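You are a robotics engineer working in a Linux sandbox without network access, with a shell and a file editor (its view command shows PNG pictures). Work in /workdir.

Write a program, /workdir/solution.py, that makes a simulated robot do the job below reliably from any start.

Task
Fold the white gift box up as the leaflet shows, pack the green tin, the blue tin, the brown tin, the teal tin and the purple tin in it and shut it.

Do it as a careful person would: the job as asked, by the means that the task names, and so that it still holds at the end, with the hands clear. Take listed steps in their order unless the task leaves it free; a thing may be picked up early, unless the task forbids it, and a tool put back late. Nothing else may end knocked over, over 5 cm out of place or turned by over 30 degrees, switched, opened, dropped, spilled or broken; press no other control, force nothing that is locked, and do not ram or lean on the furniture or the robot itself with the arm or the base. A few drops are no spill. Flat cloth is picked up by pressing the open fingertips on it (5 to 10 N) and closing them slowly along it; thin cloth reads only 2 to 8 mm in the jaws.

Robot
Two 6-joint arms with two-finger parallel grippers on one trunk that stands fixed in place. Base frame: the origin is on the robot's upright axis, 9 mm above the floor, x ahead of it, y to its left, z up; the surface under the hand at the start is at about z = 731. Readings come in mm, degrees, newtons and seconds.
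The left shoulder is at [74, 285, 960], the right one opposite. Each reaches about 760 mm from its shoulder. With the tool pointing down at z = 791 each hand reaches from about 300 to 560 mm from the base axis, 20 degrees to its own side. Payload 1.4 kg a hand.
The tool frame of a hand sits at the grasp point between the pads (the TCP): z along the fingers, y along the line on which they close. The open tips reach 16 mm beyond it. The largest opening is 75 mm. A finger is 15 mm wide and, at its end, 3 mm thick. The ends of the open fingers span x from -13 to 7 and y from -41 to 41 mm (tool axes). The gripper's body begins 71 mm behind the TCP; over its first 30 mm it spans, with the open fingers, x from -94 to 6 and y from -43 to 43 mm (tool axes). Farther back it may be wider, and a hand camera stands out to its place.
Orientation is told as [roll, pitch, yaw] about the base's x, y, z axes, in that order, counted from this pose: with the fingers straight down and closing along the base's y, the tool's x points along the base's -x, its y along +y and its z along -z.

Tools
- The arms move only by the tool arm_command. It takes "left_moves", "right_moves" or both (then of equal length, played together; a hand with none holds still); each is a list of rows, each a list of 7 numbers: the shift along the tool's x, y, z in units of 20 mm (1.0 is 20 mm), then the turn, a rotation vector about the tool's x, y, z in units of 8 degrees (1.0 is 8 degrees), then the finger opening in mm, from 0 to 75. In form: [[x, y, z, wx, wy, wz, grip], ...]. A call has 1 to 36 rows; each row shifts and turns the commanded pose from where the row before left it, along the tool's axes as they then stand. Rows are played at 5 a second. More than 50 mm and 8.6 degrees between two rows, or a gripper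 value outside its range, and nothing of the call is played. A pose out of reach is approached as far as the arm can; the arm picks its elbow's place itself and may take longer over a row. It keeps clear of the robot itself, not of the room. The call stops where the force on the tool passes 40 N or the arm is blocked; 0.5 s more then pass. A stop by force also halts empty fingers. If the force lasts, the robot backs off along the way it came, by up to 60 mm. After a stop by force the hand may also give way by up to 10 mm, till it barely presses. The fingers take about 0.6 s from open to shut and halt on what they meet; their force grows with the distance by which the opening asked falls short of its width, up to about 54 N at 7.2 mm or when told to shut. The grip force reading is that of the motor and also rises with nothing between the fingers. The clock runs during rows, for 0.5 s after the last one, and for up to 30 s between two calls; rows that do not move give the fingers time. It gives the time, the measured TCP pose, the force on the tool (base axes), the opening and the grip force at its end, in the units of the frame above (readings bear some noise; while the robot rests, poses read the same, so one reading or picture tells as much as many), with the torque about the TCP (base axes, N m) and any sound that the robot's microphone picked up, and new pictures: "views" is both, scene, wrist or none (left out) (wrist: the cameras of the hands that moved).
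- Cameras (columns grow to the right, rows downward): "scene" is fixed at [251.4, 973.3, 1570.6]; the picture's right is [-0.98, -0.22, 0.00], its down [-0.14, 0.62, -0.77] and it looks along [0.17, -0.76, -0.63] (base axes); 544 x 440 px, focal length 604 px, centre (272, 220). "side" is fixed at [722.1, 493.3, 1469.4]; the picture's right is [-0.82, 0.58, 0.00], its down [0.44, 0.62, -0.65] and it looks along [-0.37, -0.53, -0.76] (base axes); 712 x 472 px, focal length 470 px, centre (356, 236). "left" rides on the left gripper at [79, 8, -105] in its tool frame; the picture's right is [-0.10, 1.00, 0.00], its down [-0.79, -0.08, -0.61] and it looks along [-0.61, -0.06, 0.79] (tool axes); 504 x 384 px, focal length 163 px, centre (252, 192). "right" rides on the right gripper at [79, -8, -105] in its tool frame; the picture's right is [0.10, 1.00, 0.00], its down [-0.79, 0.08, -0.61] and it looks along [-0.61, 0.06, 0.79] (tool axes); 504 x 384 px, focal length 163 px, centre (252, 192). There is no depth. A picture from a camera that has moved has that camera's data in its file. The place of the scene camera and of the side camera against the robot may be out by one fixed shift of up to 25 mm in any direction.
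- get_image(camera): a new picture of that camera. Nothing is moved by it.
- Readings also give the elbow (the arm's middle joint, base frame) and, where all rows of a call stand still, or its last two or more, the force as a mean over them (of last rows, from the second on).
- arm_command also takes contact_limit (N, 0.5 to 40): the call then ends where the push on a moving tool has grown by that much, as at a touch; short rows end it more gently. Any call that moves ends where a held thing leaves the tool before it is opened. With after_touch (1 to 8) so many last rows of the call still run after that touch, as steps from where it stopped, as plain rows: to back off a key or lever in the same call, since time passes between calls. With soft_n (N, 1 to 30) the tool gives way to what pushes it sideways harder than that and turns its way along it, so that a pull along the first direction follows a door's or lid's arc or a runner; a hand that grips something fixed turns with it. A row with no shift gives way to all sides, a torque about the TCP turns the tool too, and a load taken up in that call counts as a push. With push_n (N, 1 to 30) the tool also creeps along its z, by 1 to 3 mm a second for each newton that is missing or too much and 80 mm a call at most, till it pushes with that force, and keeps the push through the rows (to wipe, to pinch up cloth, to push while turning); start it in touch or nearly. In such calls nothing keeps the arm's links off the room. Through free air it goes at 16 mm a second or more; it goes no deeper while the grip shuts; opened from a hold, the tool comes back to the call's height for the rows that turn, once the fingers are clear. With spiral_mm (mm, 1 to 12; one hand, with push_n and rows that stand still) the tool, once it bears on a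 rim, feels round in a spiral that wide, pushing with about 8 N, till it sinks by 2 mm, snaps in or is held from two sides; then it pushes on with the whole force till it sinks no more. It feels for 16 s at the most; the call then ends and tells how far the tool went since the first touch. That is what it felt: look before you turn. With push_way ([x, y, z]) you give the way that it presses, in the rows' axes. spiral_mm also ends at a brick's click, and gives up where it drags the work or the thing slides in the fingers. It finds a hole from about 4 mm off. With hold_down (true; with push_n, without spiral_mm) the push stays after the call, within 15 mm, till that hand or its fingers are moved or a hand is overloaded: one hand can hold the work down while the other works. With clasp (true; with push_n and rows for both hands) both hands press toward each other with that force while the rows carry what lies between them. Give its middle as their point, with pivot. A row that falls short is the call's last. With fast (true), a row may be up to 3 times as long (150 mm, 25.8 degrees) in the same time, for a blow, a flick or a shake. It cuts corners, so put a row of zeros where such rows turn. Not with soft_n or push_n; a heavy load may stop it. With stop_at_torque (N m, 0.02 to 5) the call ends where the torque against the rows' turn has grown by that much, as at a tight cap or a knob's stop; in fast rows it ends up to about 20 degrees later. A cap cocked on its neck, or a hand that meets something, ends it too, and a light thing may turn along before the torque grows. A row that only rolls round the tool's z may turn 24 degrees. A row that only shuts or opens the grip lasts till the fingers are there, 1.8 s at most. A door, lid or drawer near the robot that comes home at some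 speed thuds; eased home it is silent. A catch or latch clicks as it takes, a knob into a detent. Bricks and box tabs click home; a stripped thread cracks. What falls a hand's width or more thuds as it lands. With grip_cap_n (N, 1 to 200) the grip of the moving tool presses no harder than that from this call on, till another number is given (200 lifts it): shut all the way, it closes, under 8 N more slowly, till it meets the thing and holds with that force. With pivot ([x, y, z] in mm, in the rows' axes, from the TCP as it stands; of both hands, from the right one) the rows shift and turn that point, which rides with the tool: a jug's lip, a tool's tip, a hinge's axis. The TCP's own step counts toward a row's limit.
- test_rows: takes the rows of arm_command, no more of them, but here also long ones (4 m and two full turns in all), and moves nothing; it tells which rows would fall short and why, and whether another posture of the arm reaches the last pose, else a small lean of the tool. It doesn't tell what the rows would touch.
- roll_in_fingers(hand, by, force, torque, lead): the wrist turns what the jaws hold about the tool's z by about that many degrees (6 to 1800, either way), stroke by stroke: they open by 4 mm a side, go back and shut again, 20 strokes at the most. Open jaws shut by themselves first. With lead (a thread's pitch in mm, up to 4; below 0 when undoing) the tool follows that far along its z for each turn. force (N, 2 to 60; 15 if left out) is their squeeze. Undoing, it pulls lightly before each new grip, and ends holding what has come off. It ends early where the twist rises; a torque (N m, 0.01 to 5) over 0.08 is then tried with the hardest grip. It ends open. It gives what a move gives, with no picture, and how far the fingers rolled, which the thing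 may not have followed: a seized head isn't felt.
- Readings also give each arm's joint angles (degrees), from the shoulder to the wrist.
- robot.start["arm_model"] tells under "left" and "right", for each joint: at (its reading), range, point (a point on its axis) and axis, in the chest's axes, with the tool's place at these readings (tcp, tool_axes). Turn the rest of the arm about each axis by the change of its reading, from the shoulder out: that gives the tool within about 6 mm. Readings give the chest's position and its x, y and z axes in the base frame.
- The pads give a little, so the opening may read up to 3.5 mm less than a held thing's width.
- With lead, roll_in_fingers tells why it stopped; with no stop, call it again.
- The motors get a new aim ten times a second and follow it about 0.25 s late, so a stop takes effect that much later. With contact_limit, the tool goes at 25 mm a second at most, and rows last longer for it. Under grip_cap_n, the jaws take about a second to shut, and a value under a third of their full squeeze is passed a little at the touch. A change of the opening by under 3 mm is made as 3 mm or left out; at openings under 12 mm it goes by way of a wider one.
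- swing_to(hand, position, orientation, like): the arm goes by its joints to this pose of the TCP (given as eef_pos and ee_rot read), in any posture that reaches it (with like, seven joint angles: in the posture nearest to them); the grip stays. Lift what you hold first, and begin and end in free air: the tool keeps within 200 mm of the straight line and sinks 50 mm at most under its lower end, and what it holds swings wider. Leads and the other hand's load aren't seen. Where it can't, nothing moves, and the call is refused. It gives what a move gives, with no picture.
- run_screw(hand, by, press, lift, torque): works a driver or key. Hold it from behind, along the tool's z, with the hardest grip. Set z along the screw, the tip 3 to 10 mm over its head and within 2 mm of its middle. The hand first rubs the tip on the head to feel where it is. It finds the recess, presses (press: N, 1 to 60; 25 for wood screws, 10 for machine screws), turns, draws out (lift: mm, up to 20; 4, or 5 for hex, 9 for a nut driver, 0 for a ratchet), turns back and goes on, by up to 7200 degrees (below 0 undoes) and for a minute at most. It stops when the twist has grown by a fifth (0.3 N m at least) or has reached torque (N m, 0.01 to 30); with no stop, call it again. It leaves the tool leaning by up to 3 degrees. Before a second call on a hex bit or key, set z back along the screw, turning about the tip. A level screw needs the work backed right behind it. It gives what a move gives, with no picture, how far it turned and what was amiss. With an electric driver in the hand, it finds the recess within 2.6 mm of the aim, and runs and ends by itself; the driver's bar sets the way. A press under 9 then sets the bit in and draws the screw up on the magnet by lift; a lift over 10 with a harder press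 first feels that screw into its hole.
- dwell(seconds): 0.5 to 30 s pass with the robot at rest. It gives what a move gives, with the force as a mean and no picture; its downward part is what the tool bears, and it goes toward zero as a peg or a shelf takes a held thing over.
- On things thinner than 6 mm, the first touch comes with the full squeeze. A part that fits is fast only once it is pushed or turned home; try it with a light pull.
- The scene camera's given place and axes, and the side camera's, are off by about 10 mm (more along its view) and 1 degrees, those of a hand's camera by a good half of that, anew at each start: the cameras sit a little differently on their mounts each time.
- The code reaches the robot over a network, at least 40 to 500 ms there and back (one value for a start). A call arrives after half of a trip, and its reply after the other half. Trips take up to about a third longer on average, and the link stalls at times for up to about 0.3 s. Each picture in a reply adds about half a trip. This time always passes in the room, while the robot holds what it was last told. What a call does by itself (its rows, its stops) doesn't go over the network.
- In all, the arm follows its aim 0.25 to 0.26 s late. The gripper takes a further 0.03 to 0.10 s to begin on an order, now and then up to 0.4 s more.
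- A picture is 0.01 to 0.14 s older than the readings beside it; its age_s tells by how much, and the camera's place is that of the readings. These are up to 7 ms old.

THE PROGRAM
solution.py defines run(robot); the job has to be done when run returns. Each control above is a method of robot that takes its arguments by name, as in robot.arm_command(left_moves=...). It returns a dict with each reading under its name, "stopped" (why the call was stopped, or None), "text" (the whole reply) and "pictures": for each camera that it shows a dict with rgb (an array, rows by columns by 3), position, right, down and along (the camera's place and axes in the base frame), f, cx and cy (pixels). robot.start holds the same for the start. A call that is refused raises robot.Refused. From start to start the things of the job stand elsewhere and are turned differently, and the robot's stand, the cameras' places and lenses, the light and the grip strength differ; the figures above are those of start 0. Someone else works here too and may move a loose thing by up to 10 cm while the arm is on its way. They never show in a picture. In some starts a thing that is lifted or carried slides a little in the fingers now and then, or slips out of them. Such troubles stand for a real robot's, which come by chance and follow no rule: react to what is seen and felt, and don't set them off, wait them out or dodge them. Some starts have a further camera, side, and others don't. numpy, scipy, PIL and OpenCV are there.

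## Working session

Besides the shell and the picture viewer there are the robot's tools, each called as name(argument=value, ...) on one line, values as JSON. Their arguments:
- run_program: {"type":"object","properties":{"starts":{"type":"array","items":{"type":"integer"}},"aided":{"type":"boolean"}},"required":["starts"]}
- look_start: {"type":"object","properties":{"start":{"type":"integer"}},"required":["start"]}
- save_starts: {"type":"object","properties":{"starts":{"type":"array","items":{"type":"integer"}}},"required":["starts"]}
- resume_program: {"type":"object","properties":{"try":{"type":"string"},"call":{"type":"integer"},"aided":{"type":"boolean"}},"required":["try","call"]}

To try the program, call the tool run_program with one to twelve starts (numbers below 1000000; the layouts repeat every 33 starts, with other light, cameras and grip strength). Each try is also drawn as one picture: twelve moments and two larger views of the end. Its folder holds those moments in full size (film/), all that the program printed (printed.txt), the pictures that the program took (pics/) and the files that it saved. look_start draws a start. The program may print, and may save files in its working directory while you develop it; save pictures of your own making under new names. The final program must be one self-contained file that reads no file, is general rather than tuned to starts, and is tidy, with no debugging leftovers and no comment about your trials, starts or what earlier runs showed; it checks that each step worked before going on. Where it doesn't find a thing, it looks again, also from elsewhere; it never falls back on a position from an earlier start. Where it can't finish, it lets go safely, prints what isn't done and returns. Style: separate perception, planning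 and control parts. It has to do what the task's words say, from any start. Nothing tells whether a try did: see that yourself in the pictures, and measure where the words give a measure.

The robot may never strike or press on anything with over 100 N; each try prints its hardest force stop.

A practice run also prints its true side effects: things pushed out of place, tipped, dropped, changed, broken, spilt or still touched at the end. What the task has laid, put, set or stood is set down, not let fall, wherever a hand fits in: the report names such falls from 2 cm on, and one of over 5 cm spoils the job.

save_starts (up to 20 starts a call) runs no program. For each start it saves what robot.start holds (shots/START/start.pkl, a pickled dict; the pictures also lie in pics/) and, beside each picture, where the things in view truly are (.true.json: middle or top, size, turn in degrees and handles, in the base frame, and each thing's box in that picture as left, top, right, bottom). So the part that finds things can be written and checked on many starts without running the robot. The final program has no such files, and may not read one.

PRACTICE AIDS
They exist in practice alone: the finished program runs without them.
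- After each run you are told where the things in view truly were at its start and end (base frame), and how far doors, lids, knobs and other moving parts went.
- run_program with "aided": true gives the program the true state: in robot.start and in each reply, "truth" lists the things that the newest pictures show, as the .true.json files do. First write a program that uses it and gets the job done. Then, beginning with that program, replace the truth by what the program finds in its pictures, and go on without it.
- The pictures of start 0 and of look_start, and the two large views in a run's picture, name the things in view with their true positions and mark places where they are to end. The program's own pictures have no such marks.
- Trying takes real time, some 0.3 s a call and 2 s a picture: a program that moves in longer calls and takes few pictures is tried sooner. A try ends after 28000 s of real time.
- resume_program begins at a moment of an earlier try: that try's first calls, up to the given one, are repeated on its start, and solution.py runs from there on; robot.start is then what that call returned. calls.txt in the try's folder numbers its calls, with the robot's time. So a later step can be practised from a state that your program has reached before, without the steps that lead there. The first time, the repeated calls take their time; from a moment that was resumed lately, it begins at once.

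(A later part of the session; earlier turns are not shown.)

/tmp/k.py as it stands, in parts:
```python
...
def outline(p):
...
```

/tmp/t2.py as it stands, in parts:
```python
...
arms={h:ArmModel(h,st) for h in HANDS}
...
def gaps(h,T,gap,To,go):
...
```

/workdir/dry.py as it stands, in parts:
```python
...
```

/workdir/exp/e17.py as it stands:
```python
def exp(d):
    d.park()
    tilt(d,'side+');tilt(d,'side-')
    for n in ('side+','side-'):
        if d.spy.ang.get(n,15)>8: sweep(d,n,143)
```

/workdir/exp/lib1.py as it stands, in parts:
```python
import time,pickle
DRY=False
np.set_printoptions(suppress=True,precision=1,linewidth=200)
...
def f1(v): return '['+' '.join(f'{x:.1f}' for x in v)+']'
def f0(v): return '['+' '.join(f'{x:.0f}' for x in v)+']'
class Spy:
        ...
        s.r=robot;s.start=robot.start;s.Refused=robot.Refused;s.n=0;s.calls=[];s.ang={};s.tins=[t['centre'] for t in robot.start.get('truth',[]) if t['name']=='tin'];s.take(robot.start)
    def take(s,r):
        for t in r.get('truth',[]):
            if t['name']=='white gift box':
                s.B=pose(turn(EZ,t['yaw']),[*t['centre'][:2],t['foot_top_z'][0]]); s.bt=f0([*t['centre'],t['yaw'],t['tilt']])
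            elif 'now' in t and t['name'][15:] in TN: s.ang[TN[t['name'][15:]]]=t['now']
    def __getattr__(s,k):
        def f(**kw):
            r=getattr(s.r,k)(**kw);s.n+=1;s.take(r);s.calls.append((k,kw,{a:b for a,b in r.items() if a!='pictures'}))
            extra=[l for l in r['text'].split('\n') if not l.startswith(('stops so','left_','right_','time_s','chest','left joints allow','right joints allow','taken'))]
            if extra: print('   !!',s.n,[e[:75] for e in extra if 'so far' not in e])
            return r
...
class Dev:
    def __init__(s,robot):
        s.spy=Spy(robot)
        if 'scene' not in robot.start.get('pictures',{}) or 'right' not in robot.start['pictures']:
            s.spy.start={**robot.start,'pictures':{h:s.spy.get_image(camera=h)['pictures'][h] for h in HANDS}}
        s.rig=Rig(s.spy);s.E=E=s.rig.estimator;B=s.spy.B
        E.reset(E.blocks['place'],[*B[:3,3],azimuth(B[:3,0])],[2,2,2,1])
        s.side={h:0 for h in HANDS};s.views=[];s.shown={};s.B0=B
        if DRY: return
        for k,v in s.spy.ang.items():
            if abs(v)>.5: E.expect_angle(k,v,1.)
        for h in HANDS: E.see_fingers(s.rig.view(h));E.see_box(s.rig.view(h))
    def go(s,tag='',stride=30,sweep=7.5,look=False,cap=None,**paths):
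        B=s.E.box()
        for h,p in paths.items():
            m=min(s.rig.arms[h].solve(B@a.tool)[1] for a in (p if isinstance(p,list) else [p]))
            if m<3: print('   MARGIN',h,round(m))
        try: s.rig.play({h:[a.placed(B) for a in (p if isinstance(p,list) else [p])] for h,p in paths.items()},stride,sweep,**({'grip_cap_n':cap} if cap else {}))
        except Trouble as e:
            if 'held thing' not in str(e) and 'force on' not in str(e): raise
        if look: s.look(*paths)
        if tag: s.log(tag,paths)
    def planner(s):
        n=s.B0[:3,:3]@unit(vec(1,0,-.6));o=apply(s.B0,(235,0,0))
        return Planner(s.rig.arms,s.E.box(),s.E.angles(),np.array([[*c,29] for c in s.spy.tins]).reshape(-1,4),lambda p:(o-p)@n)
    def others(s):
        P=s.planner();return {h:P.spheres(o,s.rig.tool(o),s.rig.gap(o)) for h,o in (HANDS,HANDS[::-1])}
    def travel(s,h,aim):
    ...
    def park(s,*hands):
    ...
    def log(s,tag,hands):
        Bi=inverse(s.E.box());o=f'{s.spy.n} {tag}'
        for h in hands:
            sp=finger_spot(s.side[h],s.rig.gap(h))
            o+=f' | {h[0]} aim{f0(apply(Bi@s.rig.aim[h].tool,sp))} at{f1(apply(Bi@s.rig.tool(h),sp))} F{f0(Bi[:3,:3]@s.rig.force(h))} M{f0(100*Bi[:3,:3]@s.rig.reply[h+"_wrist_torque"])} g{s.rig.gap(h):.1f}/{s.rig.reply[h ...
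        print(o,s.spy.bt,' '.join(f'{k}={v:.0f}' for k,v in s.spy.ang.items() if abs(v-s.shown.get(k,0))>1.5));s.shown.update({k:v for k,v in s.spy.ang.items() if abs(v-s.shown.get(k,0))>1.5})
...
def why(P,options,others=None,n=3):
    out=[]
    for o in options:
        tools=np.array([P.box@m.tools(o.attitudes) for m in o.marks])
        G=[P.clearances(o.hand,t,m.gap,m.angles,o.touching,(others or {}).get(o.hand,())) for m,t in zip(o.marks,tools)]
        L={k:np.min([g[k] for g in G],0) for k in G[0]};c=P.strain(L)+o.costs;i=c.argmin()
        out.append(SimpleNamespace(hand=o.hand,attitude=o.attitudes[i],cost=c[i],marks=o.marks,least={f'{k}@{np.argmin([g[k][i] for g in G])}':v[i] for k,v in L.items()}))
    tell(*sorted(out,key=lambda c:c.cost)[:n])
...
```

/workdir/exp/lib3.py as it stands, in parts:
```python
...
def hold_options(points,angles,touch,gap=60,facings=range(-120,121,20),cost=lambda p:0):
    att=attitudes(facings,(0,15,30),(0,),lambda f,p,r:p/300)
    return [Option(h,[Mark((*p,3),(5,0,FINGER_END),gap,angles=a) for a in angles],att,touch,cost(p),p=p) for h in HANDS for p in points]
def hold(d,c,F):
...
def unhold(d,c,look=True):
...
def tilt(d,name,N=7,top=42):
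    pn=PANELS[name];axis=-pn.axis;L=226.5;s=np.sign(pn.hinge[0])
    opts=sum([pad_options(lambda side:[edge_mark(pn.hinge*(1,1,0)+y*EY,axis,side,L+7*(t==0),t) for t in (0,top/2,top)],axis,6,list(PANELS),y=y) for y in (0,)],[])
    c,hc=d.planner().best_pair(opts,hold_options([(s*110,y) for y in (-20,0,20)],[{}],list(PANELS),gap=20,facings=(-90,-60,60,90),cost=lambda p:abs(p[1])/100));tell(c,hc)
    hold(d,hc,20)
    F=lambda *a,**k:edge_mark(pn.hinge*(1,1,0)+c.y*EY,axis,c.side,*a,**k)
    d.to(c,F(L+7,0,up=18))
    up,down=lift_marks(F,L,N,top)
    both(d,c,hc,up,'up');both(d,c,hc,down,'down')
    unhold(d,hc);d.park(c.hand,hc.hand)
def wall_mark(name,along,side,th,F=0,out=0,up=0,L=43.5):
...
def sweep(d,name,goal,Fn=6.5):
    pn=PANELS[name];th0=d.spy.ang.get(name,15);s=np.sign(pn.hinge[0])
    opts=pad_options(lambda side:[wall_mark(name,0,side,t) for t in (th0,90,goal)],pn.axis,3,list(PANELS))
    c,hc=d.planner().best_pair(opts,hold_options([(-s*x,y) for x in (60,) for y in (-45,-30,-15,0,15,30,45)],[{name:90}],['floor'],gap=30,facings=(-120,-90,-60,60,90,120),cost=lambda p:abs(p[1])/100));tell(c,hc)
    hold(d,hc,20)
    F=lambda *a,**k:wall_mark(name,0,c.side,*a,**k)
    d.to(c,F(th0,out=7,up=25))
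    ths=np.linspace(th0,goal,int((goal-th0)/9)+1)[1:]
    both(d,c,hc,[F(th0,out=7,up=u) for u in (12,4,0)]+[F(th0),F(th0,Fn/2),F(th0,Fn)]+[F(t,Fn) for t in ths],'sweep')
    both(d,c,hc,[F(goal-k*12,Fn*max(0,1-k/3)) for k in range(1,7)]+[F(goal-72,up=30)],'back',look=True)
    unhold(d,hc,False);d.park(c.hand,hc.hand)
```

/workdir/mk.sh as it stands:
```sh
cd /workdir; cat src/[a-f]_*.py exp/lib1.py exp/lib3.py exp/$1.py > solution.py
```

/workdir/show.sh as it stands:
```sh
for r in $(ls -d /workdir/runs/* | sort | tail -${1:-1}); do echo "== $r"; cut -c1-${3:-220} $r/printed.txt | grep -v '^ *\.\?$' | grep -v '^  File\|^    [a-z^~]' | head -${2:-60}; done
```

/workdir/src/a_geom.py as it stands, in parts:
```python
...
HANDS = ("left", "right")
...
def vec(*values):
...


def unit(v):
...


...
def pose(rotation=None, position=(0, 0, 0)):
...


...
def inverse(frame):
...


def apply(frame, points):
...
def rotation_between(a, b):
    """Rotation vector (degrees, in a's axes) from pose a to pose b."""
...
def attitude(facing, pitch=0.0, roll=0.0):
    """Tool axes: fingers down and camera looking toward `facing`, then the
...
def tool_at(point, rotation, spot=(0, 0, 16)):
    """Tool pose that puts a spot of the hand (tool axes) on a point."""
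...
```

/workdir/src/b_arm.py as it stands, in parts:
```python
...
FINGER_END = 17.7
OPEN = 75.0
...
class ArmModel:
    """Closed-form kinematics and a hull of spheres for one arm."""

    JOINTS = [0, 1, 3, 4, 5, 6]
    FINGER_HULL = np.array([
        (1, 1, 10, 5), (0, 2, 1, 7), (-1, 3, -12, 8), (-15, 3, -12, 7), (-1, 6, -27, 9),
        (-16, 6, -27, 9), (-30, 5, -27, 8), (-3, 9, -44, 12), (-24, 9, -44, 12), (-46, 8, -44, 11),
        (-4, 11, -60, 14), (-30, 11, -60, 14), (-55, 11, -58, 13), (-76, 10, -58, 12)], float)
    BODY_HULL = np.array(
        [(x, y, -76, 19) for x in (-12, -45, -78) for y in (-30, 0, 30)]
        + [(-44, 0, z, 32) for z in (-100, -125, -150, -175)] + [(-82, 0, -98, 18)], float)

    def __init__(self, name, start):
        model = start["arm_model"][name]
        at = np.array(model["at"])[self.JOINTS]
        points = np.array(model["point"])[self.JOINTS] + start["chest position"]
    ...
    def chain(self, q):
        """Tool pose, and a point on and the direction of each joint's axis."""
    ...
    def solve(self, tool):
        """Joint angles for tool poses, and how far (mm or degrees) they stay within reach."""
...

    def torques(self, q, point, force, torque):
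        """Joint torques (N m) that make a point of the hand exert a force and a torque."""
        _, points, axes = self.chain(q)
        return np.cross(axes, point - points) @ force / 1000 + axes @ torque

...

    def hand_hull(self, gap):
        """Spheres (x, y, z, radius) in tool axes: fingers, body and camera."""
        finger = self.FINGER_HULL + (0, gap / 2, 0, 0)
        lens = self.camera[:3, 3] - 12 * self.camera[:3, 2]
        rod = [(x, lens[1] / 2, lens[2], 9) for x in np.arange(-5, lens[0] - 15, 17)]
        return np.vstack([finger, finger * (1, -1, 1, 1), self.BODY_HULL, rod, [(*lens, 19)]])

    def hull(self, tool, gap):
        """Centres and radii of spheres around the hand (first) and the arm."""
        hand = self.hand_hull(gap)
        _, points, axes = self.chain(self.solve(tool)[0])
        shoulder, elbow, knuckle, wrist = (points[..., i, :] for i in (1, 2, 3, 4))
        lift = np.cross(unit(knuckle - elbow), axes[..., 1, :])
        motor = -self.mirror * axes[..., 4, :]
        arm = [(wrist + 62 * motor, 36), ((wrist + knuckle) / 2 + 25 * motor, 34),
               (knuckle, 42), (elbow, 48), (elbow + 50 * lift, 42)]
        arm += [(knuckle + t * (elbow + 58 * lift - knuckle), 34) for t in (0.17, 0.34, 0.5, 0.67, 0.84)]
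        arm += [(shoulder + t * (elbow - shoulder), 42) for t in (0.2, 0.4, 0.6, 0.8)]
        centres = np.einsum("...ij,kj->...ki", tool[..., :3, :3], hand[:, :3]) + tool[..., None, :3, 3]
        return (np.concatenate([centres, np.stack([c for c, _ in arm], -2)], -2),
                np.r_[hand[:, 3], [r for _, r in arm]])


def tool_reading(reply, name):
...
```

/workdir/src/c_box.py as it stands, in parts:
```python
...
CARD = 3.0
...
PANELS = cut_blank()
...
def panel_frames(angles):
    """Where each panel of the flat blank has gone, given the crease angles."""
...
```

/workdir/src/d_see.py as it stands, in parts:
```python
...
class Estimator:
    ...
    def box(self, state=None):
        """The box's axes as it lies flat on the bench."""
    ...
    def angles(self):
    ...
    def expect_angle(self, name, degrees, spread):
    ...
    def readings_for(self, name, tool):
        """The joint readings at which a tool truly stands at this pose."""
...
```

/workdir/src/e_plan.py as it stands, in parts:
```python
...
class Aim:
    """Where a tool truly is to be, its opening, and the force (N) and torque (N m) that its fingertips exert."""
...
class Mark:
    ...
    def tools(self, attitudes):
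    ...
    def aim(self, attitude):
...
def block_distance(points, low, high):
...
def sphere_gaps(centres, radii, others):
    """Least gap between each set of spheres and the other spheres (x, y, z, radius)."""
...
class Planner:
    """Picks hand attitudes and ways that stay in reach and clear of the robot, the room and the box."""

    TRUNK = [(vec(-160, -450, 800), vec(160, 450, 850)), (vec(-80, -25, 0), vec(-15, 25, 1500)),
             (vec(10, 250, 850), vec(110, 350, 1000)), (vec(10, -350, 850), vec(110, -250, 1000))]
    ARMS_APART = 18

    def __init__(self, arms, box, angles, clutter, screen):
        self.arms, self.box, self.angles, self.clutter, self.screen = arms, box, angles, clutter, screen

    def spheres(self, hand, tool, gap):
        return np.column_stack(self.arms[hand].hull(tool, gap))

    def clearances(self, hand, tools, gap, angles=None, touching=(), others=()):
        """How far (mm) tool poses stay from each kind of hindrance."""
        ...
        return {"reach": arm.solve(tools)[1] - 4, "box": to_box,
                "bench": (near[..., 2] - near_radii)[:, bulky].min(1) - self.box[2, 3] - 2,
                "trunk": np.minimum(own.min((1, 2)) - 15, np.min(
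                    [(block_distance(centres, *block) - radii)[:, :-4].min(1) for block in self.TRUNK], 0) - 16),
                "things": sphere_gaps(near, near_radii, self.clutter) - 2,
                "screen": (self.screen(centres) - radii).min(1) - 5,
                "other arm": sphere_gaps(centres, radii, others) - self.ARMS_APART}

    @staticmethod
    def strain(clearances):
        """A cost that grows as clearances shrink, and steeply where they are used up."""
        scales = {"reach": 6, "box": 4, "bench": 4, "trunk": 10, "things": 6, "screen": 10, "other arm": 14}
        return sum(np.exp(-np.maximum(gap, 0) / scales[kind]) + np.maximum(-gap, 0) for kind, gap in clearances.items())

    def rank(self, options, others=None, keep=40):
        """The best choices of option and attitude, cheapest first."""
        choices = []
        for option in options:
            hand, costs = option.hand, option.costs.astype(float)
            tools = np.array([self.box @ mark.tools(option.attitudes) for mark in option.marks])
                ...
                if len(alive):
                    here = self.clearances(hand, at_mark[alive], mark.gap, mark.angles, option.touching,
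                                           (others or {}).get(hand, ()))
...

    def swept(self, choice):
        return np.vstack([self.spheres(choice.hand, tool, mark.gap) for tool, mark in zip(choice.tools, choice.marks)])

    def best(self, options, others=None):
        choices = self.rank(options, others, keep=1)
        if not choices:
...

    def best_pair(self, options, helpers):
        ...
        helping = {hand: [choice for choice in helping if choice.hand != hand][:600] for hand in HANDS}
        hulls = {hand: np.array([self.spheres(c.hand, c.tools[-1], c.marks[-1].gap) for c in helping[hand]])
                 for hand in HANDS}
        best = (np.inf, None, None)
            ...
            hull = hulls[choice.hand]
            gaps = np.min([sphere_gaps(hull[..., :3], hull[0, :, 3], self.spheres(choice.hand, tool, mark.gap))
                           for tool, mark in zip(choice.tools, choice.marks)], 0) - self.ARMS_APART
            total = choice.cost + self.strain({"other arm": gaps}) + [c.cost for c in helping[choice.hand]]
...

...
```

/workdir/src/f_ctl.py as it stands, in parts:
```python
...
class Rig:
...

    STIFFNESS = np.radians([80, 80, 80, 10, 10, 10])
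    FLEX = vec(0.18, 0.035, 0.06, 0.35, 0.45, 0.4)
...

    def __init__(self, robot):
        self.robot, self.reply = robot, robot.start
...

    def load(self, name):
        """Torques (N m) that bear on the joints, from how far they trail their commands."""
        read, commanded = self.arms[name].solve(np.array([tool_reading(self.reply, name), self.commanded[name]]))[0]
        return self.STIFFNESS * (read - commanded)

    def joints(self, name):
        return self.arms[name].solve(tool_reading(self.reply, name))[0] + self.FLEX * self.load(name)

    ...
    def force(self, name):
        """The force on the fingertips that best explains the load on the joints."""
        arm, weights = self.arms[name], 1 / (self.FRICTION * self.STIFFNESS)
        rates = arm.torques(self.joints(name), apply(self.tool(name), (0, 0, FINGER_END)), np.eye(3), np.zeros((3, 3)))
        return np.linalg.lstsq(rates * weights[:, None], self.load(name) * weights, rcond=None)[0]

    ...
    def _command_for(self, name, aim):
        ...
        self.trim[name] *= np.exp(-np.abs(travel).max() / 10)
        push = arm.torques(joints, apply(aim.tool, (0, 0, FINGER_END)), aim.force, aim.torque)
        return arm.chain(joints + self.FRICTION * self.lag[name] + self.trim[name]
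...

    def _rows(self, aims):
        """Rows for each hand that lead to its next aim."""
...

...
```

```bash
cd /workdir; sed -i '/^print(len(arms/,$d' /tmp/t2.py; cat > /tmp/t3.py <<'E'
exec(open('/tmp/t2.py').read())
L=[]
for kind,h,Ts,gap,t,To,go in out:
    m=re.search(r'\(row (\d+): (.*?); short by ([\d.]+) mm',t)
    if not m or int(m[1])<3 or 'body' not in m[2]: continue
    k=int(m[1])-1;T=Ts[k].copy();T[:3,3]-=unit(Ts[k][:3,3]-Ts[k-1][:3,3])*float(m[3])
    a,b=gaps(h,T,gap,To,go);b75=gaps(h,T,75,To,go)[1]
    c,r=arms[h].hull(T,75)
    L.append((b75,int(gap),b[0],c[b75[2]].round().astype(int).tolist()))
L.sort()
for x in L[::6]+L[-6:]: print(x)
E
python3 /tmp/t3.py
```

```text
((-17, 2, 47), 75, -17, [112, 316, 999])
((-9, 3, 47), 0, -9, [119, -248, 938])
((-4, 1, 47), 75, -4, [0, 2, 986])
((-1, 0, 47), 0, -1, [174, 246, 861])
((2, 0, 47), 0, 2, [169, -122, 869])
((3, 0, 24), 75, 3, [175, -231, 792])
((4, 0, 14), 75, 4, [169, 141, 822])
((4, 0, 47), 0, 4, [183, -238, 823])
((4, 0, 47), 75, 4, [182, -346, 793])
((5, 0, 0), 0, 39, [167, -174, 858])
((5, 0, 7), 75, 5, [176, -5, 855])
((5, 0, 15), 75, 5, [170, 194, 794])
((5, 0, 40), 0, 5, [189, -133, 874])
((6, 0, 1), 0, 13, [173, 206, 832])
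((6, 0, 10), 75, 6, [180, 1, 839])
((6, 0, 24), 75, 6, [180, -41, 848])
((6, 0, 47), 75, 6, [184, 117, 857])
((6, 3, 47), 75, 6, [135, -285, 912])
((7, 0, 14), 75, 7, [172, -349, 846])
((7, 0, 36), 0, 7, [186, -17, 831])
((8, 0, 7), 0, 36, [177, 48, 860])
((8, 0, 21), 75, 8, [175, -228, 864])
((9, 0, 10), 0, 17, [183, -70, 837])
((10, 0, 13), 75, 10, [181, -146, 857])
((10, 2, 21), 75, 10, [132, 271, 998])
((11, 0, 14), 75, 11, [166, 126, 865])
((12, 0, 27), 0, 22, [183, -15, 852])
((14, 0, 13), 75, 14, [186, -193, 810])
((18, 2, 47), 0, 18, [147, 315, 945])
((15, 0, 13), 0, 16, [187, 74, 810])
((16, 0, 27), 75, 16, [186, -11, 791])
((16, 2, 44), 75, 16, [110, 231, 1017])
((18, 2, 47), 0, 18, [147, 315, 945])
((28, 2, 47), 75, 28, [73, 290, 1047])
((43, 3, 47), 75, 43, [108, -289, 1062])
```

```bash
cd /workdir; cat > exp/e18.py <<'E'
def exp(d):
    rig=d.rig;rng=np.random.default_rng(1);out=[]
    d.park();z0=d.E.box()[2,3];P=d.planner()
    def rnd(h):
        s=1 if h=='left' else -1
        while 1:
            T=tool_at((rng.uniform(230,520),s*rng.uniform(-110,300),z0+rng.choice([0,0,30,80,150,230])),attitude(-s*rng.uniform(-80,160),rng.uniform(-20,40),rng.uniform(-40,40)*rng.integers(2)))
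            if ok(h,T): return T
    def ok(h,T):
        g=P.clearances(h,T[None],75);return g['reach'][0]>0 and g['trunk'][0]>0
    def gap(h,T,o,To): 
        c,r=rig.arms[h].hull(T,75);return sphere_gaps(c,r,P.spheres(o,To,75))
    def rows(h,Ts):
        here=rig.commanded[h];R=[]
        for there in Ts: R.append([*(apply(inverse(here),there[:3,3])/20).tolist(),*(rotation_between(here,there)/8).tolist(),75.]);here=there
        return R
    while len(out)<(5 if DRY else 900):
        h,o=HANDS[::1 if len(out)%2 else -1];To=rnd(o);T=rnd(h)
        if not -25<gap(h,T,o,To)<-8: continue
        for it in range(30):
            u=unit(rng.normal(size=3)+(0,1 if h=='left' else -1,0));Ts=[pose(None,u*5*k)@T for k in range(24,-3,-1)]
            if gap(h,Ts[0],o,To)>70 and ok(h,Ts[0]) and ok(h,Ts[12]): break
        else: continue
        try: t=rig.robot.r.test_rows(**{h+'_moves':rows(h,[rig.commanded[h]]+Ts),o+'_moves':rows(o,[To]*28)})['text']
        except Exception as e: t='ERR '+str(e)
        out.append((h,Ts,To,t))
    pickle.dump(out,open('probes.pkl','wb'))
E
./mk.sh e18; python3 dry.py -q 5
```

```text
== dry 5
time 1.0
```

run_program(starts=[5], aided=true)

```text
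start 5: the program ran to its end; ended at 280 s after 902 calls; force stops 0; side effects: none; picture: runs/032_start5/film.png
truly, at the start (base frame, mm): white gift box middle [378.0, 47.0, 739.0], turned -2.0 degrees; tin middle [264.0, -175.0, 750.0], turned 125.0 degrees; white gift box inside top [378.0, 49.0, 740.0], turned -2.0 degrees; tin middle [385.0, -234.0, 750.0], turned 14.0 degrees; tin middle [685.0, -129.0, 750.0], turned 140.0 degrees; tin middle [490.0, -208.0, 750.0], turned -169.0 degrees; tin middle [610.0, -216.0, 750.0], turned -102.0 degrees; white gift box left side middle [265.0, 51.0, 739.0], turned to 0.0 degrees (shut 90.0, open 0.0); white gift box left front ear middle [262.0, -69.0, 739.0], turned to 0.0 degrees (shut 90.0, open 0.0); white gift box left back ear middle [269.0, 169.0, 739.0], turned to 0.0 degrees (shut 90.0, open 0.0); white gift box front wall middle [375.0, -71.0, 739.0], turned to -0.0 degrees (shut 90.0, open 0.0); white gift box inner wall middle [373.0, -120.0, 739.0], turned to 0.0 degrees (shut 90.0, open 0.0); white gift box wall top middle [374.0, -96.0, 739.0], turned to 0.0 degrees (shut 90.0, open 0.0); white gift box back wall middle [382.0, 166.0, 739.0], turned to -0.0 degrees (shut 90.0, open 0.0); white gift box right side middle [491.0, 44.0, 739.0], turned to 0.0 degrees (shut 90.0, open 0.0); driftwood stick middle [289.0, -392.0, 746.0], turned -97.0 degrees
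truly, at the end (base frame, mm): white gift box middle [378.0, 47.0, 739.0], turned -2.0 degrees; tin middle [264.0, -175.0, 750.0], turned 125.0 degrees; white gift box inside top [378.0, 49.0, 740.0], turned -2.0 degrees; tin middle [385.0, -234.0, 750.0], turned 14.0 degrees; tin middle [685.0, -129.0, 750.0], turned 140.0 degrees; tin middle [490.0, -208.0, 750.0], turned -169.0 degrees; tin middle [610.0, -216.0, 750.0], turned -102.0 degrees; driftwood stick middle [289.0, -392.0, 746.0], turned -97.0 degrees; driftwood stick middle [347.0, -411.0, 746.0], turned -96.0 degrees; white gift box left lid wing middle [282.0, 285.0, 739.0], turned to 0.0 degrees (shut 90.0, open 0.0); white gift box lid middle [386.0, 278.0, 739.0], turned to 0.0 degrees (shut 90.0, open 0.0); driftwood stick middle [409.0, -390.0, 746.0], turned -92.0 degrees; white gift box lid flap middle [389.0, 387.0, 739.0], turned to 0.0 degrees (shut 90.0, open 0.0); driftwood stick middle [467.0, -428.0, 746.0], turned -100.0 degrees; white gift box right lid wing middle [489.0, 278.0, 739.0], turned to 0.0 degrees (shut 90.0, open 0.0); white gift box left back ear middle [269.0, 169.0, 739.0], turned to 0.0 degrees (shut 90.0, open 0.0)
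truly, parts that move: white gift box left side turns from 90 (shut) to 0 (open) degrees: 0 at the start, 0 to 0 on the way, 0 at the end; white gift box left front ear turns from 90 (shut) to 0 (open) degrees: 0 at the start, 0 to 0 on the way, 0 at the end; white gift box left back ear turns from 90 (shut) to 0 (open) degrees: 0 at the start, 0 to 0 on the way, 0 at the end; white gift box front wall turns from 90 (shut) to 0 (open) degrees: -0 at the start, -0 to -0 on the way, -0 at the end; white gift box inner wall turns from 90 (shut) to 0 (open) degrees: 0 at the start, 0 to 0 on the way, 0 at the end; white gift box wall top turns from 90 (shut) to 0 (open) degrees: 0 at the start, 0 to 0 on the way, 0 at the end; white gift box back wall turns from 90 (shut) to 0 (open) degrees: -0 at the start, -0 to -0 on the way, -0 at the end; white gift box right side turns from 90 (shut) to 0 (open) degrees: 0 at the start, 0 to 0 on the way, 0 at the end
                                                                                                                                                                                                                                                                                                                                                                                                                                                                                                                                                                                                                                                                                                                                                                                                                                                                                                                                                                                                                                                                                                                                                                                                                                                                                                                                                                                                                                                                                      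                                                                                                                                                                                                                                                                                                                                                                                                                                                                                                                                                                                                                                                                                                                                                                                                                                                                                                                                                                                                                                                                                                            .
```

```bash
cd /workdir; cat > /tmp/t4.py <<'E'
exec(open('/tmp/t2.py').read())
from collections import Counter
pr=pickle.load(open('/workdir/runs/032_start5/probes.pkl','rb'))
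L=[];S=[];n=Counter();Free=[]
for h,Ts,To,t in pr:
    o=[x for x in HANDS if x!=h][0]
    if o+' hand would' in t and re.search(o+r' hand would fall short: row 1\b',t): n['o']+=1;continue
    m=re.search(h+r' hand would.*?\(row (\d+): (.*?); short by ([\d.]+) mm',t)
    if not m: n[t[:30]]+=1;Free.append((h,Ts[-1],To));continue
    if int(m[1])<3 or 'other arm' not in m[2]: n[m[2][:30]+str(int(m[1])<3)]+=1;continue
    k=int(m[1])-2;T=Ts[k].copy();T[:3,3]-=unit(Ts[k][:3,3]-Ts[k-1][:3,3])*min(5,float(m[3]))
    L.append(gaps(h,T,75,To,75)[0]);S.append((h,T,To))
if __name__=='__main__':
  print(n);v=np.array([x[0] for x in L]);print(len(v),np.percentile(v,[0,5,25,50,75,95,100]));print(sorted(L)[-40:],sorted(L)[:12])
E
python3 /tmp/t4.py
```

```text
Counter({'every row is in reach': 178, 'the arm would meet the other aTrue': 9, "the arm would meet the robot'sTrue": 1, "the arm would meet the robot'sFalse": 1})
711 [-27. -17.  -1.   5.  11.  20.  52.]
[(19, 50, 13), (19, 50, 13), (20, 48, 50), (20, 50, 27), (20, 50, 48), (20, 51, 48), (21, 13, 50), (21, 27, 50), (21, 27, 50), (22, 27, 50), (22, 48, 13), (22, 50, 13), (22, 50, 13), (23, 27, 24), (23, 27, 50), (24, 34, 50), (26, 27, 52), (29, 48, 56), (31, 36, 54), (31, 36, 55), (31, 48, 56), (31, 54, 27), (32, 13, 51), (32, 48, 56), (35, 48, 56), (36, 48, 51), (36, 48, 61), (37, 48, 56), (38, 48, 52), (43, 27, 56), (44, 0, 56), (45, 48, 57), (46, 50, 51), (47, 13, 55), (48, 48, 51), (48, 48, 56), (48, 56, 47), (49, 48, 51), (50, 48, 56), (52, 48, 52)] [(-27, 36, 24), (-26, 47, 26), (-26, 47, 36), (-25, 35, 9), (-25, 35, 34), (-23, 11, 47), (-23, 26, 30), (-23, 27, 41), (-23, 34, 34), (-22, 22, 36), (-22, 28, 36), (-22, 36, 9)]
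```

```bash
cd /workdir; cat > /tmp/t5.py <<'E'
__name__='x';exec(open('/tmp/t4.py').read())
from scipy.optimize import least_squares
def frames(h,T):
    a=arms[h];_,p,ax=a.chain(a.solve(T)[0]);sh,el,kn,wr=p[1:5]
    f=unit(kn-el);return a.hull(T,75)[0][:48],sh,el,kn,wr,f,np.cross(f,ax[1]),-a.mirror*ax[4],unit(wr-kn)
FA=[np.array(x) for x in zip(*[frames(h,T) for h,T,To in S])];FB=[np.array(x) for x in zip(*[frames([x for x in HANDS if x!=h][0],To) for h,T,To in S])]
r0=arms['left'].hand_hull(75)[:,3]
grp=np.array(([0]*9+[0,1,1,1,2])*2+[3]*6+[4]*3+[5]*4+[4]+[6]*5+[7])
def sp(F,p):
    H,sh,el,kn,wr,f,lift,mot,al=F
    A=[(wr+p[8]*mot+p[9]*al,p[10]),((wr+kn)/2+25*mot,p[11]),(kn+p[12]*f,p[13]),(el,p[14]),(el+p[15]*lift+p[16]*f,p[17])]
    A+=[(kn+t*(el+58*lift-kn),p[18]+t*p[19]) for t in (.17,.34,.5,.67,.84)]+[(sh+t*(el-sh),p[20]) for t in (.2,.4,.6,.8)]
    return np.concatenate([H,np.stack([a for a,_ in A],1)],1),np.r_[r0+p[grp],[r for _,r in A]]
def g(p):
    a,ra=sp(FA,p);b,rb=sp(FB,p)
    D=np.sqrt(np.maximum(0,(a**2).sum(-1)[:,:,None]+(b**2).sum(-1)[:,None]-2*a@b.transpose(0,2,1)))-ra[:,None]-rb
    return D.reshape(len(D),-1)
p0=np.r_[np.zeros(8),62,0,42,36,0,50,80,50,0,80,45,40,60]
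def res(p):
    v=g(p).min(1);return np.r_[np.where(v>0,v,.4*v),.1*(p-p0)]
p=least_squares(res,p0,diff_step=None,max_nfev=40).x;print(p)
D=g(p);v=D.min(1);print(np.percentile(v,[0,5,25,50,75,95,99,100]));o=np.argsort(v);print([(round(v[i]),*map(int,divmod(D[i].argmin(),62))) for i in np.r_[o[:10],o[-12:]]])
E
python3 /tmp/t5.py
```

```text
[-0.4 -0.7  6.2 -8.2 -5.3  0.  -1.4 -2.2 65.7 -2.4 40.4 38.2 -2.3 54.2 55.2 40.2 31.1 81.8 18.7 45.  44.1]
[-28.2 -16.5  -8.9  -3.5   0.5   4.6   8.2  11. ]
[(-28, 13, 13), (-26, 13, 25), (-26, 37, 27), (-24, 6, 13), (-24, 27, 41), (-23, 47, 26), (-22, 27, 15), (-22, 13, 23), (-21, 13, 36), (-21, 13, 35), (7, 48, 10), (8, 48, 20), (8, 47, 48), (8, 48, 13), (8, 48, 35), (8, 27, 50), (9, 47, 48), (9, 48, 50), (9, 0, 50), (10, 48, 35), (11, 12, 48), (11, 48, 14)]
```

```bash
cd /workdir; python3 - <<'E'
import re
p='src/b_arm.py';s=open(p).read()
s=s.replace("(-76, 10, -58, 12)]","(-76, 10, -58, 18)]")
s=s.replace('''    JOINTS = [0, 1, 3, 4, 5, 6]
''','''    JOINTS = [0, 1, 3, 4, 5, 6]
    STIFFNESS = np.radians([80, 80, 80, 10, 10, 10])
    FLEX = vec(0.18, 0.035, 0.06, 0.35, 0.45, 0.4)
    FRICTION = vec(0.15, 0.36, 0.24, 0.22, 0.2, 0.16)
''')
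a=s.index("    def torques(");b=s.index("    def hand_hull")
s=s[:a]+'''    def levers(self, q):
        """Joint torques (N m) for each newton and each N m that the fingertips exert."""
        tool, points, axes = self.chain(q)
        tips = tool[..., None, :3, 3] + FINGER_END * tool[..., None, :3, 2]
        return np.cross(axes, tips - points) / 1000, axes

    def give(self, q, force, torque):
        """How far (degrees) the joints give way when the fingertips exert a force and a torque."""
        per_force, per_torque = self.levers(q)
        return (per_force @ force + per_torque @ torque) * (1 / self.STIFFNESS + self.FLEX)

    def weight_torques(self, q):
        tool, points, axes = self.chain(q)
        _, shoulder, elbow, knuckle, wrist, _ = np.moveaxis(points, -2, 0)
        masses = [(2, 1.4, (shoulder + elbow) / 2), (3, 1.0, (elbow + knuckle) / 2),
                  (4, 0.5, wrist - 45 * axes[..., 4, :]), (5, 1.0, tool[..., :3, :] @ (-42, 0, -115, 1))]
        return sum(np.cross(centre[..., None, :] - points, axes)[..., 2] * mass * 0.00981 * (np.arange(6) < joints)
                   for joints, mass, centre in masses)

'''+s[b:]
a=s.index("        lift = np.cross(unit(knuckle");b=s.index("        centres = np.einsum")
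s=s[:a]+'''        ahead = unit(knuckle - elbow)
        lift = np.cross(ahead, axes[..., 1, :])
        motor = -self.mirror * axes[..., 4, :]
        arm = [(wrist + 66 * motor, 41), ((wrist + knuckle) / 2 + 25 * motor, 38),
               (knuckle, 54), (elbow, 55), (elbow + 40 * lift + 31 * ahead, 82)]
        arm += [(knuckle + t * (elbow + 58 * lift - knuckle), max(34, 19 + 45 * t)) for t in np.arange(1, 6) / 6]
        arm += [(shoulder + t * (elbow - shoulder), 44) for t in (0.2, 0.4, 0.6, 0.8)]
'''+s[b:]
open(p,'w').write(s)

p='src/f_ctl.py';s=open(p).read()
a=s.index("    STIFFNESS =");b=s.index("    def __init__")
s=s[:a]+s[b:]
s=s.replace("self.STIFFNESS","ArmModel.STIFFNESS").replace("self.FLEX","ArmModel.FLEX").replace("self.FRICTION","ArmModel.FRICTION")
s=s.replace("arm.torques(self.joints(name), apply(self.tool(name), (0, 0, FINGER_END)), np.eye(3), np.zeros((3, 3)))","arm.levers(self.joints(name))[0]")
a=s.index("        push = arm.torques");b=s.index("    def _rows")
s=s[:a]+'''        return arm.chain(joints + arm.FRICTION * self.lag[name] + self.trim[name]
                         + arm.give(joints, aim.force, aim.torque))[0]

'''+s[b:]
open(p,'w').write(s)

p='src/e_plan.py';s=open(p).read()
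s=s.replace("ARMS_APART = 18","ARMS_APART = 12")
a=s.index("    def __init__(self, arms, box");b=s.index("    @staticmethod\n    def strain")
s=s[:a]+'''    def __init__(self, estimator, clutter, screen):
        self.estimator, self.clutter, self.screen = estimator, clutter, screen
        self.arms, self.box, self.angles = estimator.arms, estimator.box(), estimator.angles()

    def commands(self, hand, tools, mark=None):
        """The poses that have to be commanded, which are what the robot checks against itself."""
        arm, joints = self.arms[hand], self.estimator.readings_for(hand, tools)
        if mark:
            joints = joints + arm.give(joints, self.box[:3, :3] @ mark.force, self.box[:3, :3] @ mark.torque)
        return arm.chain(joints)[0]

    def spheres(self, hand, commands):
        centres, radii = self.arms[hand].hull(commands, OPEN)
        return np.concatenate([centres, radii[:, None] + 0 * centres[..., :1]], -1)

    def clearances(self, hand, tools, gap, mark=None, touching=(), others=()):
        """How far (mm) tool poses stay from each kind of hindrance."""
        arm, commands = self.arms[hand], self.commands(hand, tools, mark)
        centres, radii = arm.hull(tools, gap)
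        depth = arm.hand_hull(gap)[:, 2]
        count, bulky = len(depth), depth < (-35 if touching else 50)
        frames, to_box = panel_frames({**self.angles, **(mark.angles if mark else {})}), np.full(len(tools), 1e3)
        for name, panel in PANELS.items():
            local = apply(inverse(self.box @ frames[name]), centres)
            gaps = block_distance(local, panel.outline.min(0), panel.outline.max(0)) - np.minimum(radii, 42) - CARD / 2
            if name in touching:
                gaps[:, np.flatnonzero(~bulky)] = 1e3
            to_box = np.minimum(to_box, gaps.min(1))
        checked = arm.hull(commands, OPEN)[0]
        own = np.linalg.norm(checked[:, :count, None] - checked[:, None, -4:], axis=-1) - radii[:count, None] - radii[-4:]
        trunk = [(block_distance(checked, *block) - radii)[:, :count + 3].min(1) for block in self.TRUNK]
        return {"reach": arm.solve(np.array([tools, commands]))[1].min(0) - 2, "box": to_box,
                "bench": (centres[..., 2] - radii)[:, np.flatnonzero(bulky)].min(1) - self.box[2, 3] - 2,
                "trunk": np.min(trunk + [own.min((1, 2))], 0) - 12,
                "things": sphere_gaps(centres[:, :count], radii[:count], self.clutter) - 2,
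                "screen": (self.screen(centres) - np.minimum(radii, 42)).min(1) - 5,
                "other arm": sphere_gaps(checked, radii, others) - self.ARMS_APART}

'''+s[b:]
s=s.replace("mark.gap, mark.angles, option.touching","mark.gap, mark, option.touching")
a=s.index("    def swept");b=s.index("    def best(")
s=s[:a]+'''    def swept(self, choice):
        return [self.spheres(choice.hand, self.commands(choice.hand, tool, mark))
                for tool, mark in zip(choice.tools, choice.marks)]

'''+s[b:]
s=s.replace('''        hulls = {hand: np.array([self.spheres(c.hand, c.tools[-1], c.marks[-1].gap) for c in helping[hand]])
                 for hand in HANDS}''','''        hulls = {hand: self.spheres(choices[0].hand, self.commands(
            choices[0].hand, np.array([c.tools[-1] for c in choices]), choices[0].marks[-1]))
            for hand, choices in helping.items() if choices}''')
s=s.replace('''            gaps = np.min([sphere_gaps(hull[..., :3], hull[0, :, 3], self.spheres(choice.hand, tool, mark.gap))
                           for tool, mark in zip(choice.tools, choice.marks)], 0) - self.ARMS_APART''','''            gaps = np.min([sphere_gaps(hull[..., :3], hull[0, :, 3], spheres)
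                           for spheres in self.swept(choice)], 0) - self.ARMS_APART''')
open(p,'w').write(s)

p='exp/lib1.py';s=open(p).read()
s=s.replace("Planner(s.rig.arms,s.E.box(),s.E.angles(),","Planner(s.E,")
s=s.replace("P.spheres(o,s.rig.tool(o),s.rig.gap(o))","P.spheres(o,np.array([s.rig.commanded[o],tool_reading(s.rig.reply,o)])).reshape(-1,4)")
s=s.replace("m.gap,m.angles,o.touching","m.gap,m,o.touching")
s=s.replace("[e[:75] for e in extra","[e.replace('hand out of reach, approached as far as the arm can','')[:90] for e in extra")
open(p,'w').write(s)
p='exp/lib3.py';s=open(p).read()
s=s.replace("gap,angles=a) for a in angles]","gap,(0,0,-20),angles=a) for a in angles]")
s=s.replace("side,L+7*(t==0),t) for t in (0,top/2,top)]","side,*a) for a in ((L+7,0,0,-4),(L,0,N,-4),(L,top/2,N),(L,top,N))]")
s=s.replace("[wall_mark(name,0,side,t) for t in (th0,90,goal)]","[wall_mark(name,0,side,th0,out=7)]+[wall_mark(name,0,side,t,Fn) for t in (th0,90,goal)]")
open(p,'w').write(s)
E
sed -i "s/if d.spy.ang.get(n,15)>8/if DRY or d.spy.ang.get(n,15)>8/" exp/e17.py; ./mk.sh e17; python3 dry.py -q 5 20
```

```text
== dry 5
   plan right fpr [90 30 -6] at [-77 0 152] cost 0.24 trunk=20 other arm=11
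   plan left fpr [-90 30 0] at [110 20 3] cost 0.30 
   plan left fpr [-90 30 -6] at [77 0 152] cost 0.15 reach=18 other arm=9
   plan right fpr [90 -0 0] at [-110 20 3] cost 0.24 
   plan left fpr [-90 15 -3] at [67 0 22] cost 0.07 reach=23 other arm=2
   plan right fpr [60 30 0] at [-60 0 3] cost 0.27 box=14 trunk=20
   plan left fpr [-90 30 3] at [-67 0 22] cost 0.19 trunk=24 other arm=9
   plan right fpr [120 30 0] at [60 -45 3] cost 0.59 box=14
time 5.2
== dry 20
   plan right fpr [90 30 -6] at [-77 0 152] cost 1.02 trunk=1 other arm=23
   plan left fpr [60 -0 0] at [110 0 3] cost 0.10 reach=14
   plan right fpr [90 30 6] at [77 0 152] cost 0.52 reach=5 other arm=9
   plan left fpr [-90 15 0] at [-110 -20 3] cost 0.79 trunk=6
   MARGIN right 0
   plan left fpr [-90 30 -3] at [67 0 22] cost 0.10 other arm=3
   plan right fpr [60 30 0] at [-60 -45 3] cost 0.63 box=14
   plan right fpr [90 30 -3] at [-67 0 22] cost 0.55 trunk=8 other arm=9
   plan left fpr [-120 30 0] at [60 45 3] cost 0.58 box=14
time 3.3
```

run_program(starts=[5], aided=true)

```text
start 5: the program ran to its end; ended at 63 s after 21 calls; force stops 0; side effects: none; picture: runs/033_start5/film.png
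truly, at the start (base frame, mm): white gift box middle [378.0, 47.0, 739.0], turned -2.0 degrees; tin middle [264.0, -175.0, 750.0], turned 125.0 degrees; white gift box inside top [378.0, 49.0, 740.0], turned -2.0 degrees; tin middle [385.0, -234.0, 750.0], turned 14.0 degrees; tin middle [685.0, -129.0, 750.0], turned 140.0 degrees; tin middle [490.0, -208.0, 750.0], turned -169.0 degrees; tin middle [610.0, -216.0, 750.0], turned -102.0 degrees; white gift box left side middle [265.0, 51.0, 739.0], turned to 0.0 degrees (shut 90.0, open 0.0); white gift box left front ear middle [262.0, -69.0, 739.0], turned to 0.0 degrees (shut 90.0, open 0.0); white gift box left back ear middle [269.0, 169.0, 739.0], turned to 0.0 degrees (shut 90.0, open 0.0); white gift box front wall middle [375.0, -71.0, 739.0], turned to -0.0 degrees (shut 90.0, open 0.0); white gift box inner wall middle [373.0, -120.0, 739.0], turned to 0.0 degrees (shut 90.0, open 0.0); white gift box wall top middle [374.0, -96.0, 739.0], turned to 0.0 degrees (shut 90.0, open 0.0); white gift box back wall middle [382.0, 166.0, 739.0], turned to -0.0 degrees (shut 90.0, open 0.0); white gift box right side middle [491.0, 44.0, 739.0], turned to 0.0 degrees (shut 90.0, open 0.0); driftwood stick middle [289.0, -392.0, 746.0], turned -97.0 degrees
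truly, at the end (base frame, mm): white gift box middle [379.0, 47.0, 739.0], turned -2.0 degrees; tin middle [264.0, -175.0, 750.0], turned 125.0 degrees; white gift box inside top [379.0, 49.0, 740.0], turned -2.0 degrees; tin middle [385.0, -234.0, 750.0], turned 14.0 degrees; tin middle [685.0, -129.0, 750.0], turned 140.0 degrees; tin middle [490.0, -208.0, 750.0], turned -169.0 degrees; tin middle [610.0, -216.0, 750.0], turned -102.0 degrees; white gift box right side middle [492.0, 44.0, 744.0], turned to 15.2 degrees (shut 90.0, open 0.0); white gift box left side middle [267.0, 50.0, 743.0], turned to 10.8 degrees (shut 90.0, open 0.0); white gift box left back ear middle [270.0, 167.0, 743.0], turned to 0.5 degrees (shut 90.0, open 0.0); white gift box right back ear middle [494.0, 161.0, 745.0], turned to 0.8 degrees (shut 90.0, open 0.0); white gift box right front ear middle [488.0, -76.0, 744.0], turned to 0.0 degrees (shut 90.0, open 0.0); white gift box back wall middle [382.0, 165.0, 739.0], turned to -0.0 degrees (shut 90.0, open 0.0); white gift box left front ear middle [264.0, -70.0, 743.0], turned to 0.1 degrees (shut 90.0, open 0.0); white gift box front wall middle [376.0, -71.0, 739.0], turned to 1.0 degrees (shut 90.0, open 0.0); white gift box wall top middle [375.0, -96.0, 739.0], turned to -0.0 degrees (shut 90.0, open 0.0)
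truly, parts that move: white gift box left side turns from 90 (shut) to 0 (open) degrees: 0 at the start, 0 to 36.7 on the way, 10.8 at the end; white gift box left front ear turns from 90 (shut) to 0 (open) degrees: 0 at the start, 0 to 0.1 on the way, 0.1 at the end; white gift box left back ear turns from 90 (shut) to 0 (open) degrees: 0 at the start, 0 to 0.5 on the way, 0.5 at the end; white gift box front wall turns from 90 (shut) to 0 (open) degrees: -0 at the start, -0 to 1.4 on the way, 1 at the end; white gift box inner wall turns from 90 (shut) to 0 (open) degrees: 0 at the start, 0 to 0 on the way, 0 at the end; white gift box wall top turns from 90 (shut) to 0 (open) degrees: 0 at the start, 0 to 0 on the way, -0 at the end; white gift box back wall turns from 90 (shut) to 0 (open) degrees: -0 at the start, -0 to 11.2 on the way, -0 at the end; white gift box right side turns from 90 (shut) to 0 (open) degrees: 0 at the start, 0 to 36.9 on the way, 15.2 at the end
                                                                                                                                                                                                                                                                                                                                                                                                                                                                                                                                                                                                                                                                                                                                                                                                                                                                                                                                                                                                                                                                                                                                                                                                                                                                                                                                                                                                                                                               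                                                                                                                                                                                                                                                                                                                                                                                                                                                                                                                                                                                                                                                                                                                                                                                                                                                                                                                                                                                                                                                                                                                                   .
```

```bash
cd /workdir; ./show.sh 1
```

```text
== /workdir/runs/033_start5
   plan right fpr [90 30 -6] at [-77 0 152] cost 0.27 trunk=18 other arm=15
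   plan left fpr [-90 30 0] at [110 20 3] cost 0.30 
5 hold | l aim[110 16 5] at[109.1 19.7 4.9] F[0 0 20] M[-2 -4 -4] g19.8/0 [378 47 739 -2 0] 
8 up | r aim[-77 3 154] at[-85.0 -1.5 142.8] F[-6 1 0] M[6 17 -3] g70.6/3 | l aim[110 15 5] at[108.9 18.6 5.0] F[3 1 22] M[-9 -13 1] g19.8/0 [398 46 795 -1 37] side-=5 back=11 side+=37
9 down | r aim[-147 3 44] at[-146.1 2.4 41.9] F[0 1 -3] M[5 -1 -4] g70.0/0 | l aim[110 15 5] at[110.3 17.0 6.1] F[-0 1 21] M[-5 -3 -5] g19.8/0 [379 47 747 -2 5] side-=1 back=1 side+=5
11 free | l aim[111 17 46] at[108.8 17.7 44.7] F[-0 -0 -0] M[-6 -1 -5] g19.8/0 [379 47 739 -2 0] side+=11
   plan left fpr [-90 30 -6] at [77 0 152] cost 0.16 reach=17 other arm=9
   plan right fpr [90 -0 0] at [-110 20 3] cost 0.23 
16 hold | r aim[-110 25 3] at[-109.4 25.6 5.1] F[-0 0 23] M[-7 20 -4] g19.8/0 [379 47 739 -2 0] 
19 up | l aim[77 -3 154] at[71.8 1.0 145.8] F[6 0 2] M[5 -15 -4] g70.3/3 | r aim[-110 25 3] at[-109.0 25.4 5.4] F[-3 0 22] M[-10 10 -1] g20.1/1 [360 47 794 -2 37] side-=37 back=11 side+=30
20 down | l aim[147 -3 44] at[147.9 -0.2 41.0] F[0 -0 -2] M[3 -6 -1] g70.0/0 | r aim[-110 25 3] at[-110.1 26.6 5.0] F[-0 0 22] M[-5 23 -1] g19.8/0 [379 47 747 -1 5] side-=5 back=1 side+=15
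   !! 21 ['right : row 7 (row 7: the arm would meet the other arm; short by 9.0 mm and 0.0 degrees)']
.items()},stride,sweep,**({'grip_cap_n':cap} if cap else {})) File "solution.py", line 980, in play raise Trouble(self.reply["stopped"] or "a pose was out of reach") <run_path>.Trouble: a pose was out of reach 
```

```bash
cd /workdir; tail -3 runs/033_start5/calls.txt | cut -c1-150; python3 - <<'E'
p='exp/lib1.py';s=open(p).read()
a=s.index("        if 'scene' not in robot.start");b=s.index("        s.rig=Rig")
s=s[:a]+'''        ck=RESUME and pickle.load(open('/workdir/runs/%s/%s.ck'%RESUME,'rb'))
        if ck: s.spy.start=ck['start'];s.spy.n=ck['n'];s.spy.ang=ck['ang'];s.spy.B=ck['B'];s.spy.bt='';s.spy.tins=ck['tins']
'''+s[b:]
s=s.replace("        if DRY: return\n","""        if ck:
            s.B0=ck['B0'];E.state,E.covariance=ck['E'];vars(s.rig).update(ck['rig']);s.rig.aim={h:Aim(**a) for h,a in ck['aim'].items()};s.shown=dict(s.spy.ang)
            if DRY: robot.r=s.rig.reply
            return
        if DRY: return
""")
s=s.replace("    def go(s,","""    def save(s,name):
        pickle.dump(dict(start=dict(s.spy.start),n=s.spy.n,ang=s.spy.ang,B=s.spy.B,B0=s.B0,tins=s.spy.tins,E=(s.E.state,s.E.covariance),aim={h:vars(a) for h,a in s.rig.aim.items()},rig={k:dict(getattr(s.rig,k)) for k in ('commanded','lag','trim','wanted','reply')}),open(name+'.ck','wb'));print('CKPT',name,s.spy.n)
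    def fake(s,name,th):
        if DRY: s.spy.ang[name]=th;s.E.expect_angle(name,th,1)
    def go(s,""")
s=s.replace("DRY=False","DRY=False;RESUME=None")
s=s.replace("    def take(s,r):\n","    def take(s,r):\n        if DRY and s.n: return\n")
s=s.replace(""" M{f0(100*Bi[:3,:3]@s.rig.reply[h+"_wrist_torque"])}""","").replace("at{f1(","at{f0(")
s=s.replace("if tag: s.log(tag,paths)","if tag: s.log(tag,list(paths)[:1])")
open(p,'w').write(s)
p='exp/lib3.py';s=open(p).read()
s=s.replace("    unhold(d,hc);d.park(c.hand,hc.hand)","    d.park(c.hand);unhold(d,hc);d.park(hc.hand);d.fake(name,18)")
s=s.replace("    unhold(d,hc,False);d.park(c.hand,hc.hand)","    d.fake(name,goal-52);d.park(c.hand);unhold(d,hc,False);d.park(hc.hand)")
s=s.replace("top=42","top=52")
open(p,'w').write(s)
E
cat > exp/e17.py <<'E'
def exp(d):
    d.park()
    tilt(d,'side+');tilt(d,'side-');d.save('tilted')
    for n in ('side+','side-'):
        if d.spy.ang.get(n,15)>8: sweep(d,n,143)
    d.save('sides')
E
./mk.sh e17; python3 dry.py -q 5 | tail -2
```

```text
19 58.1 s arm_command
20 61.0 s arm_command
21 63.1 s arm_command
CKPT sides 39
time 9.3
```

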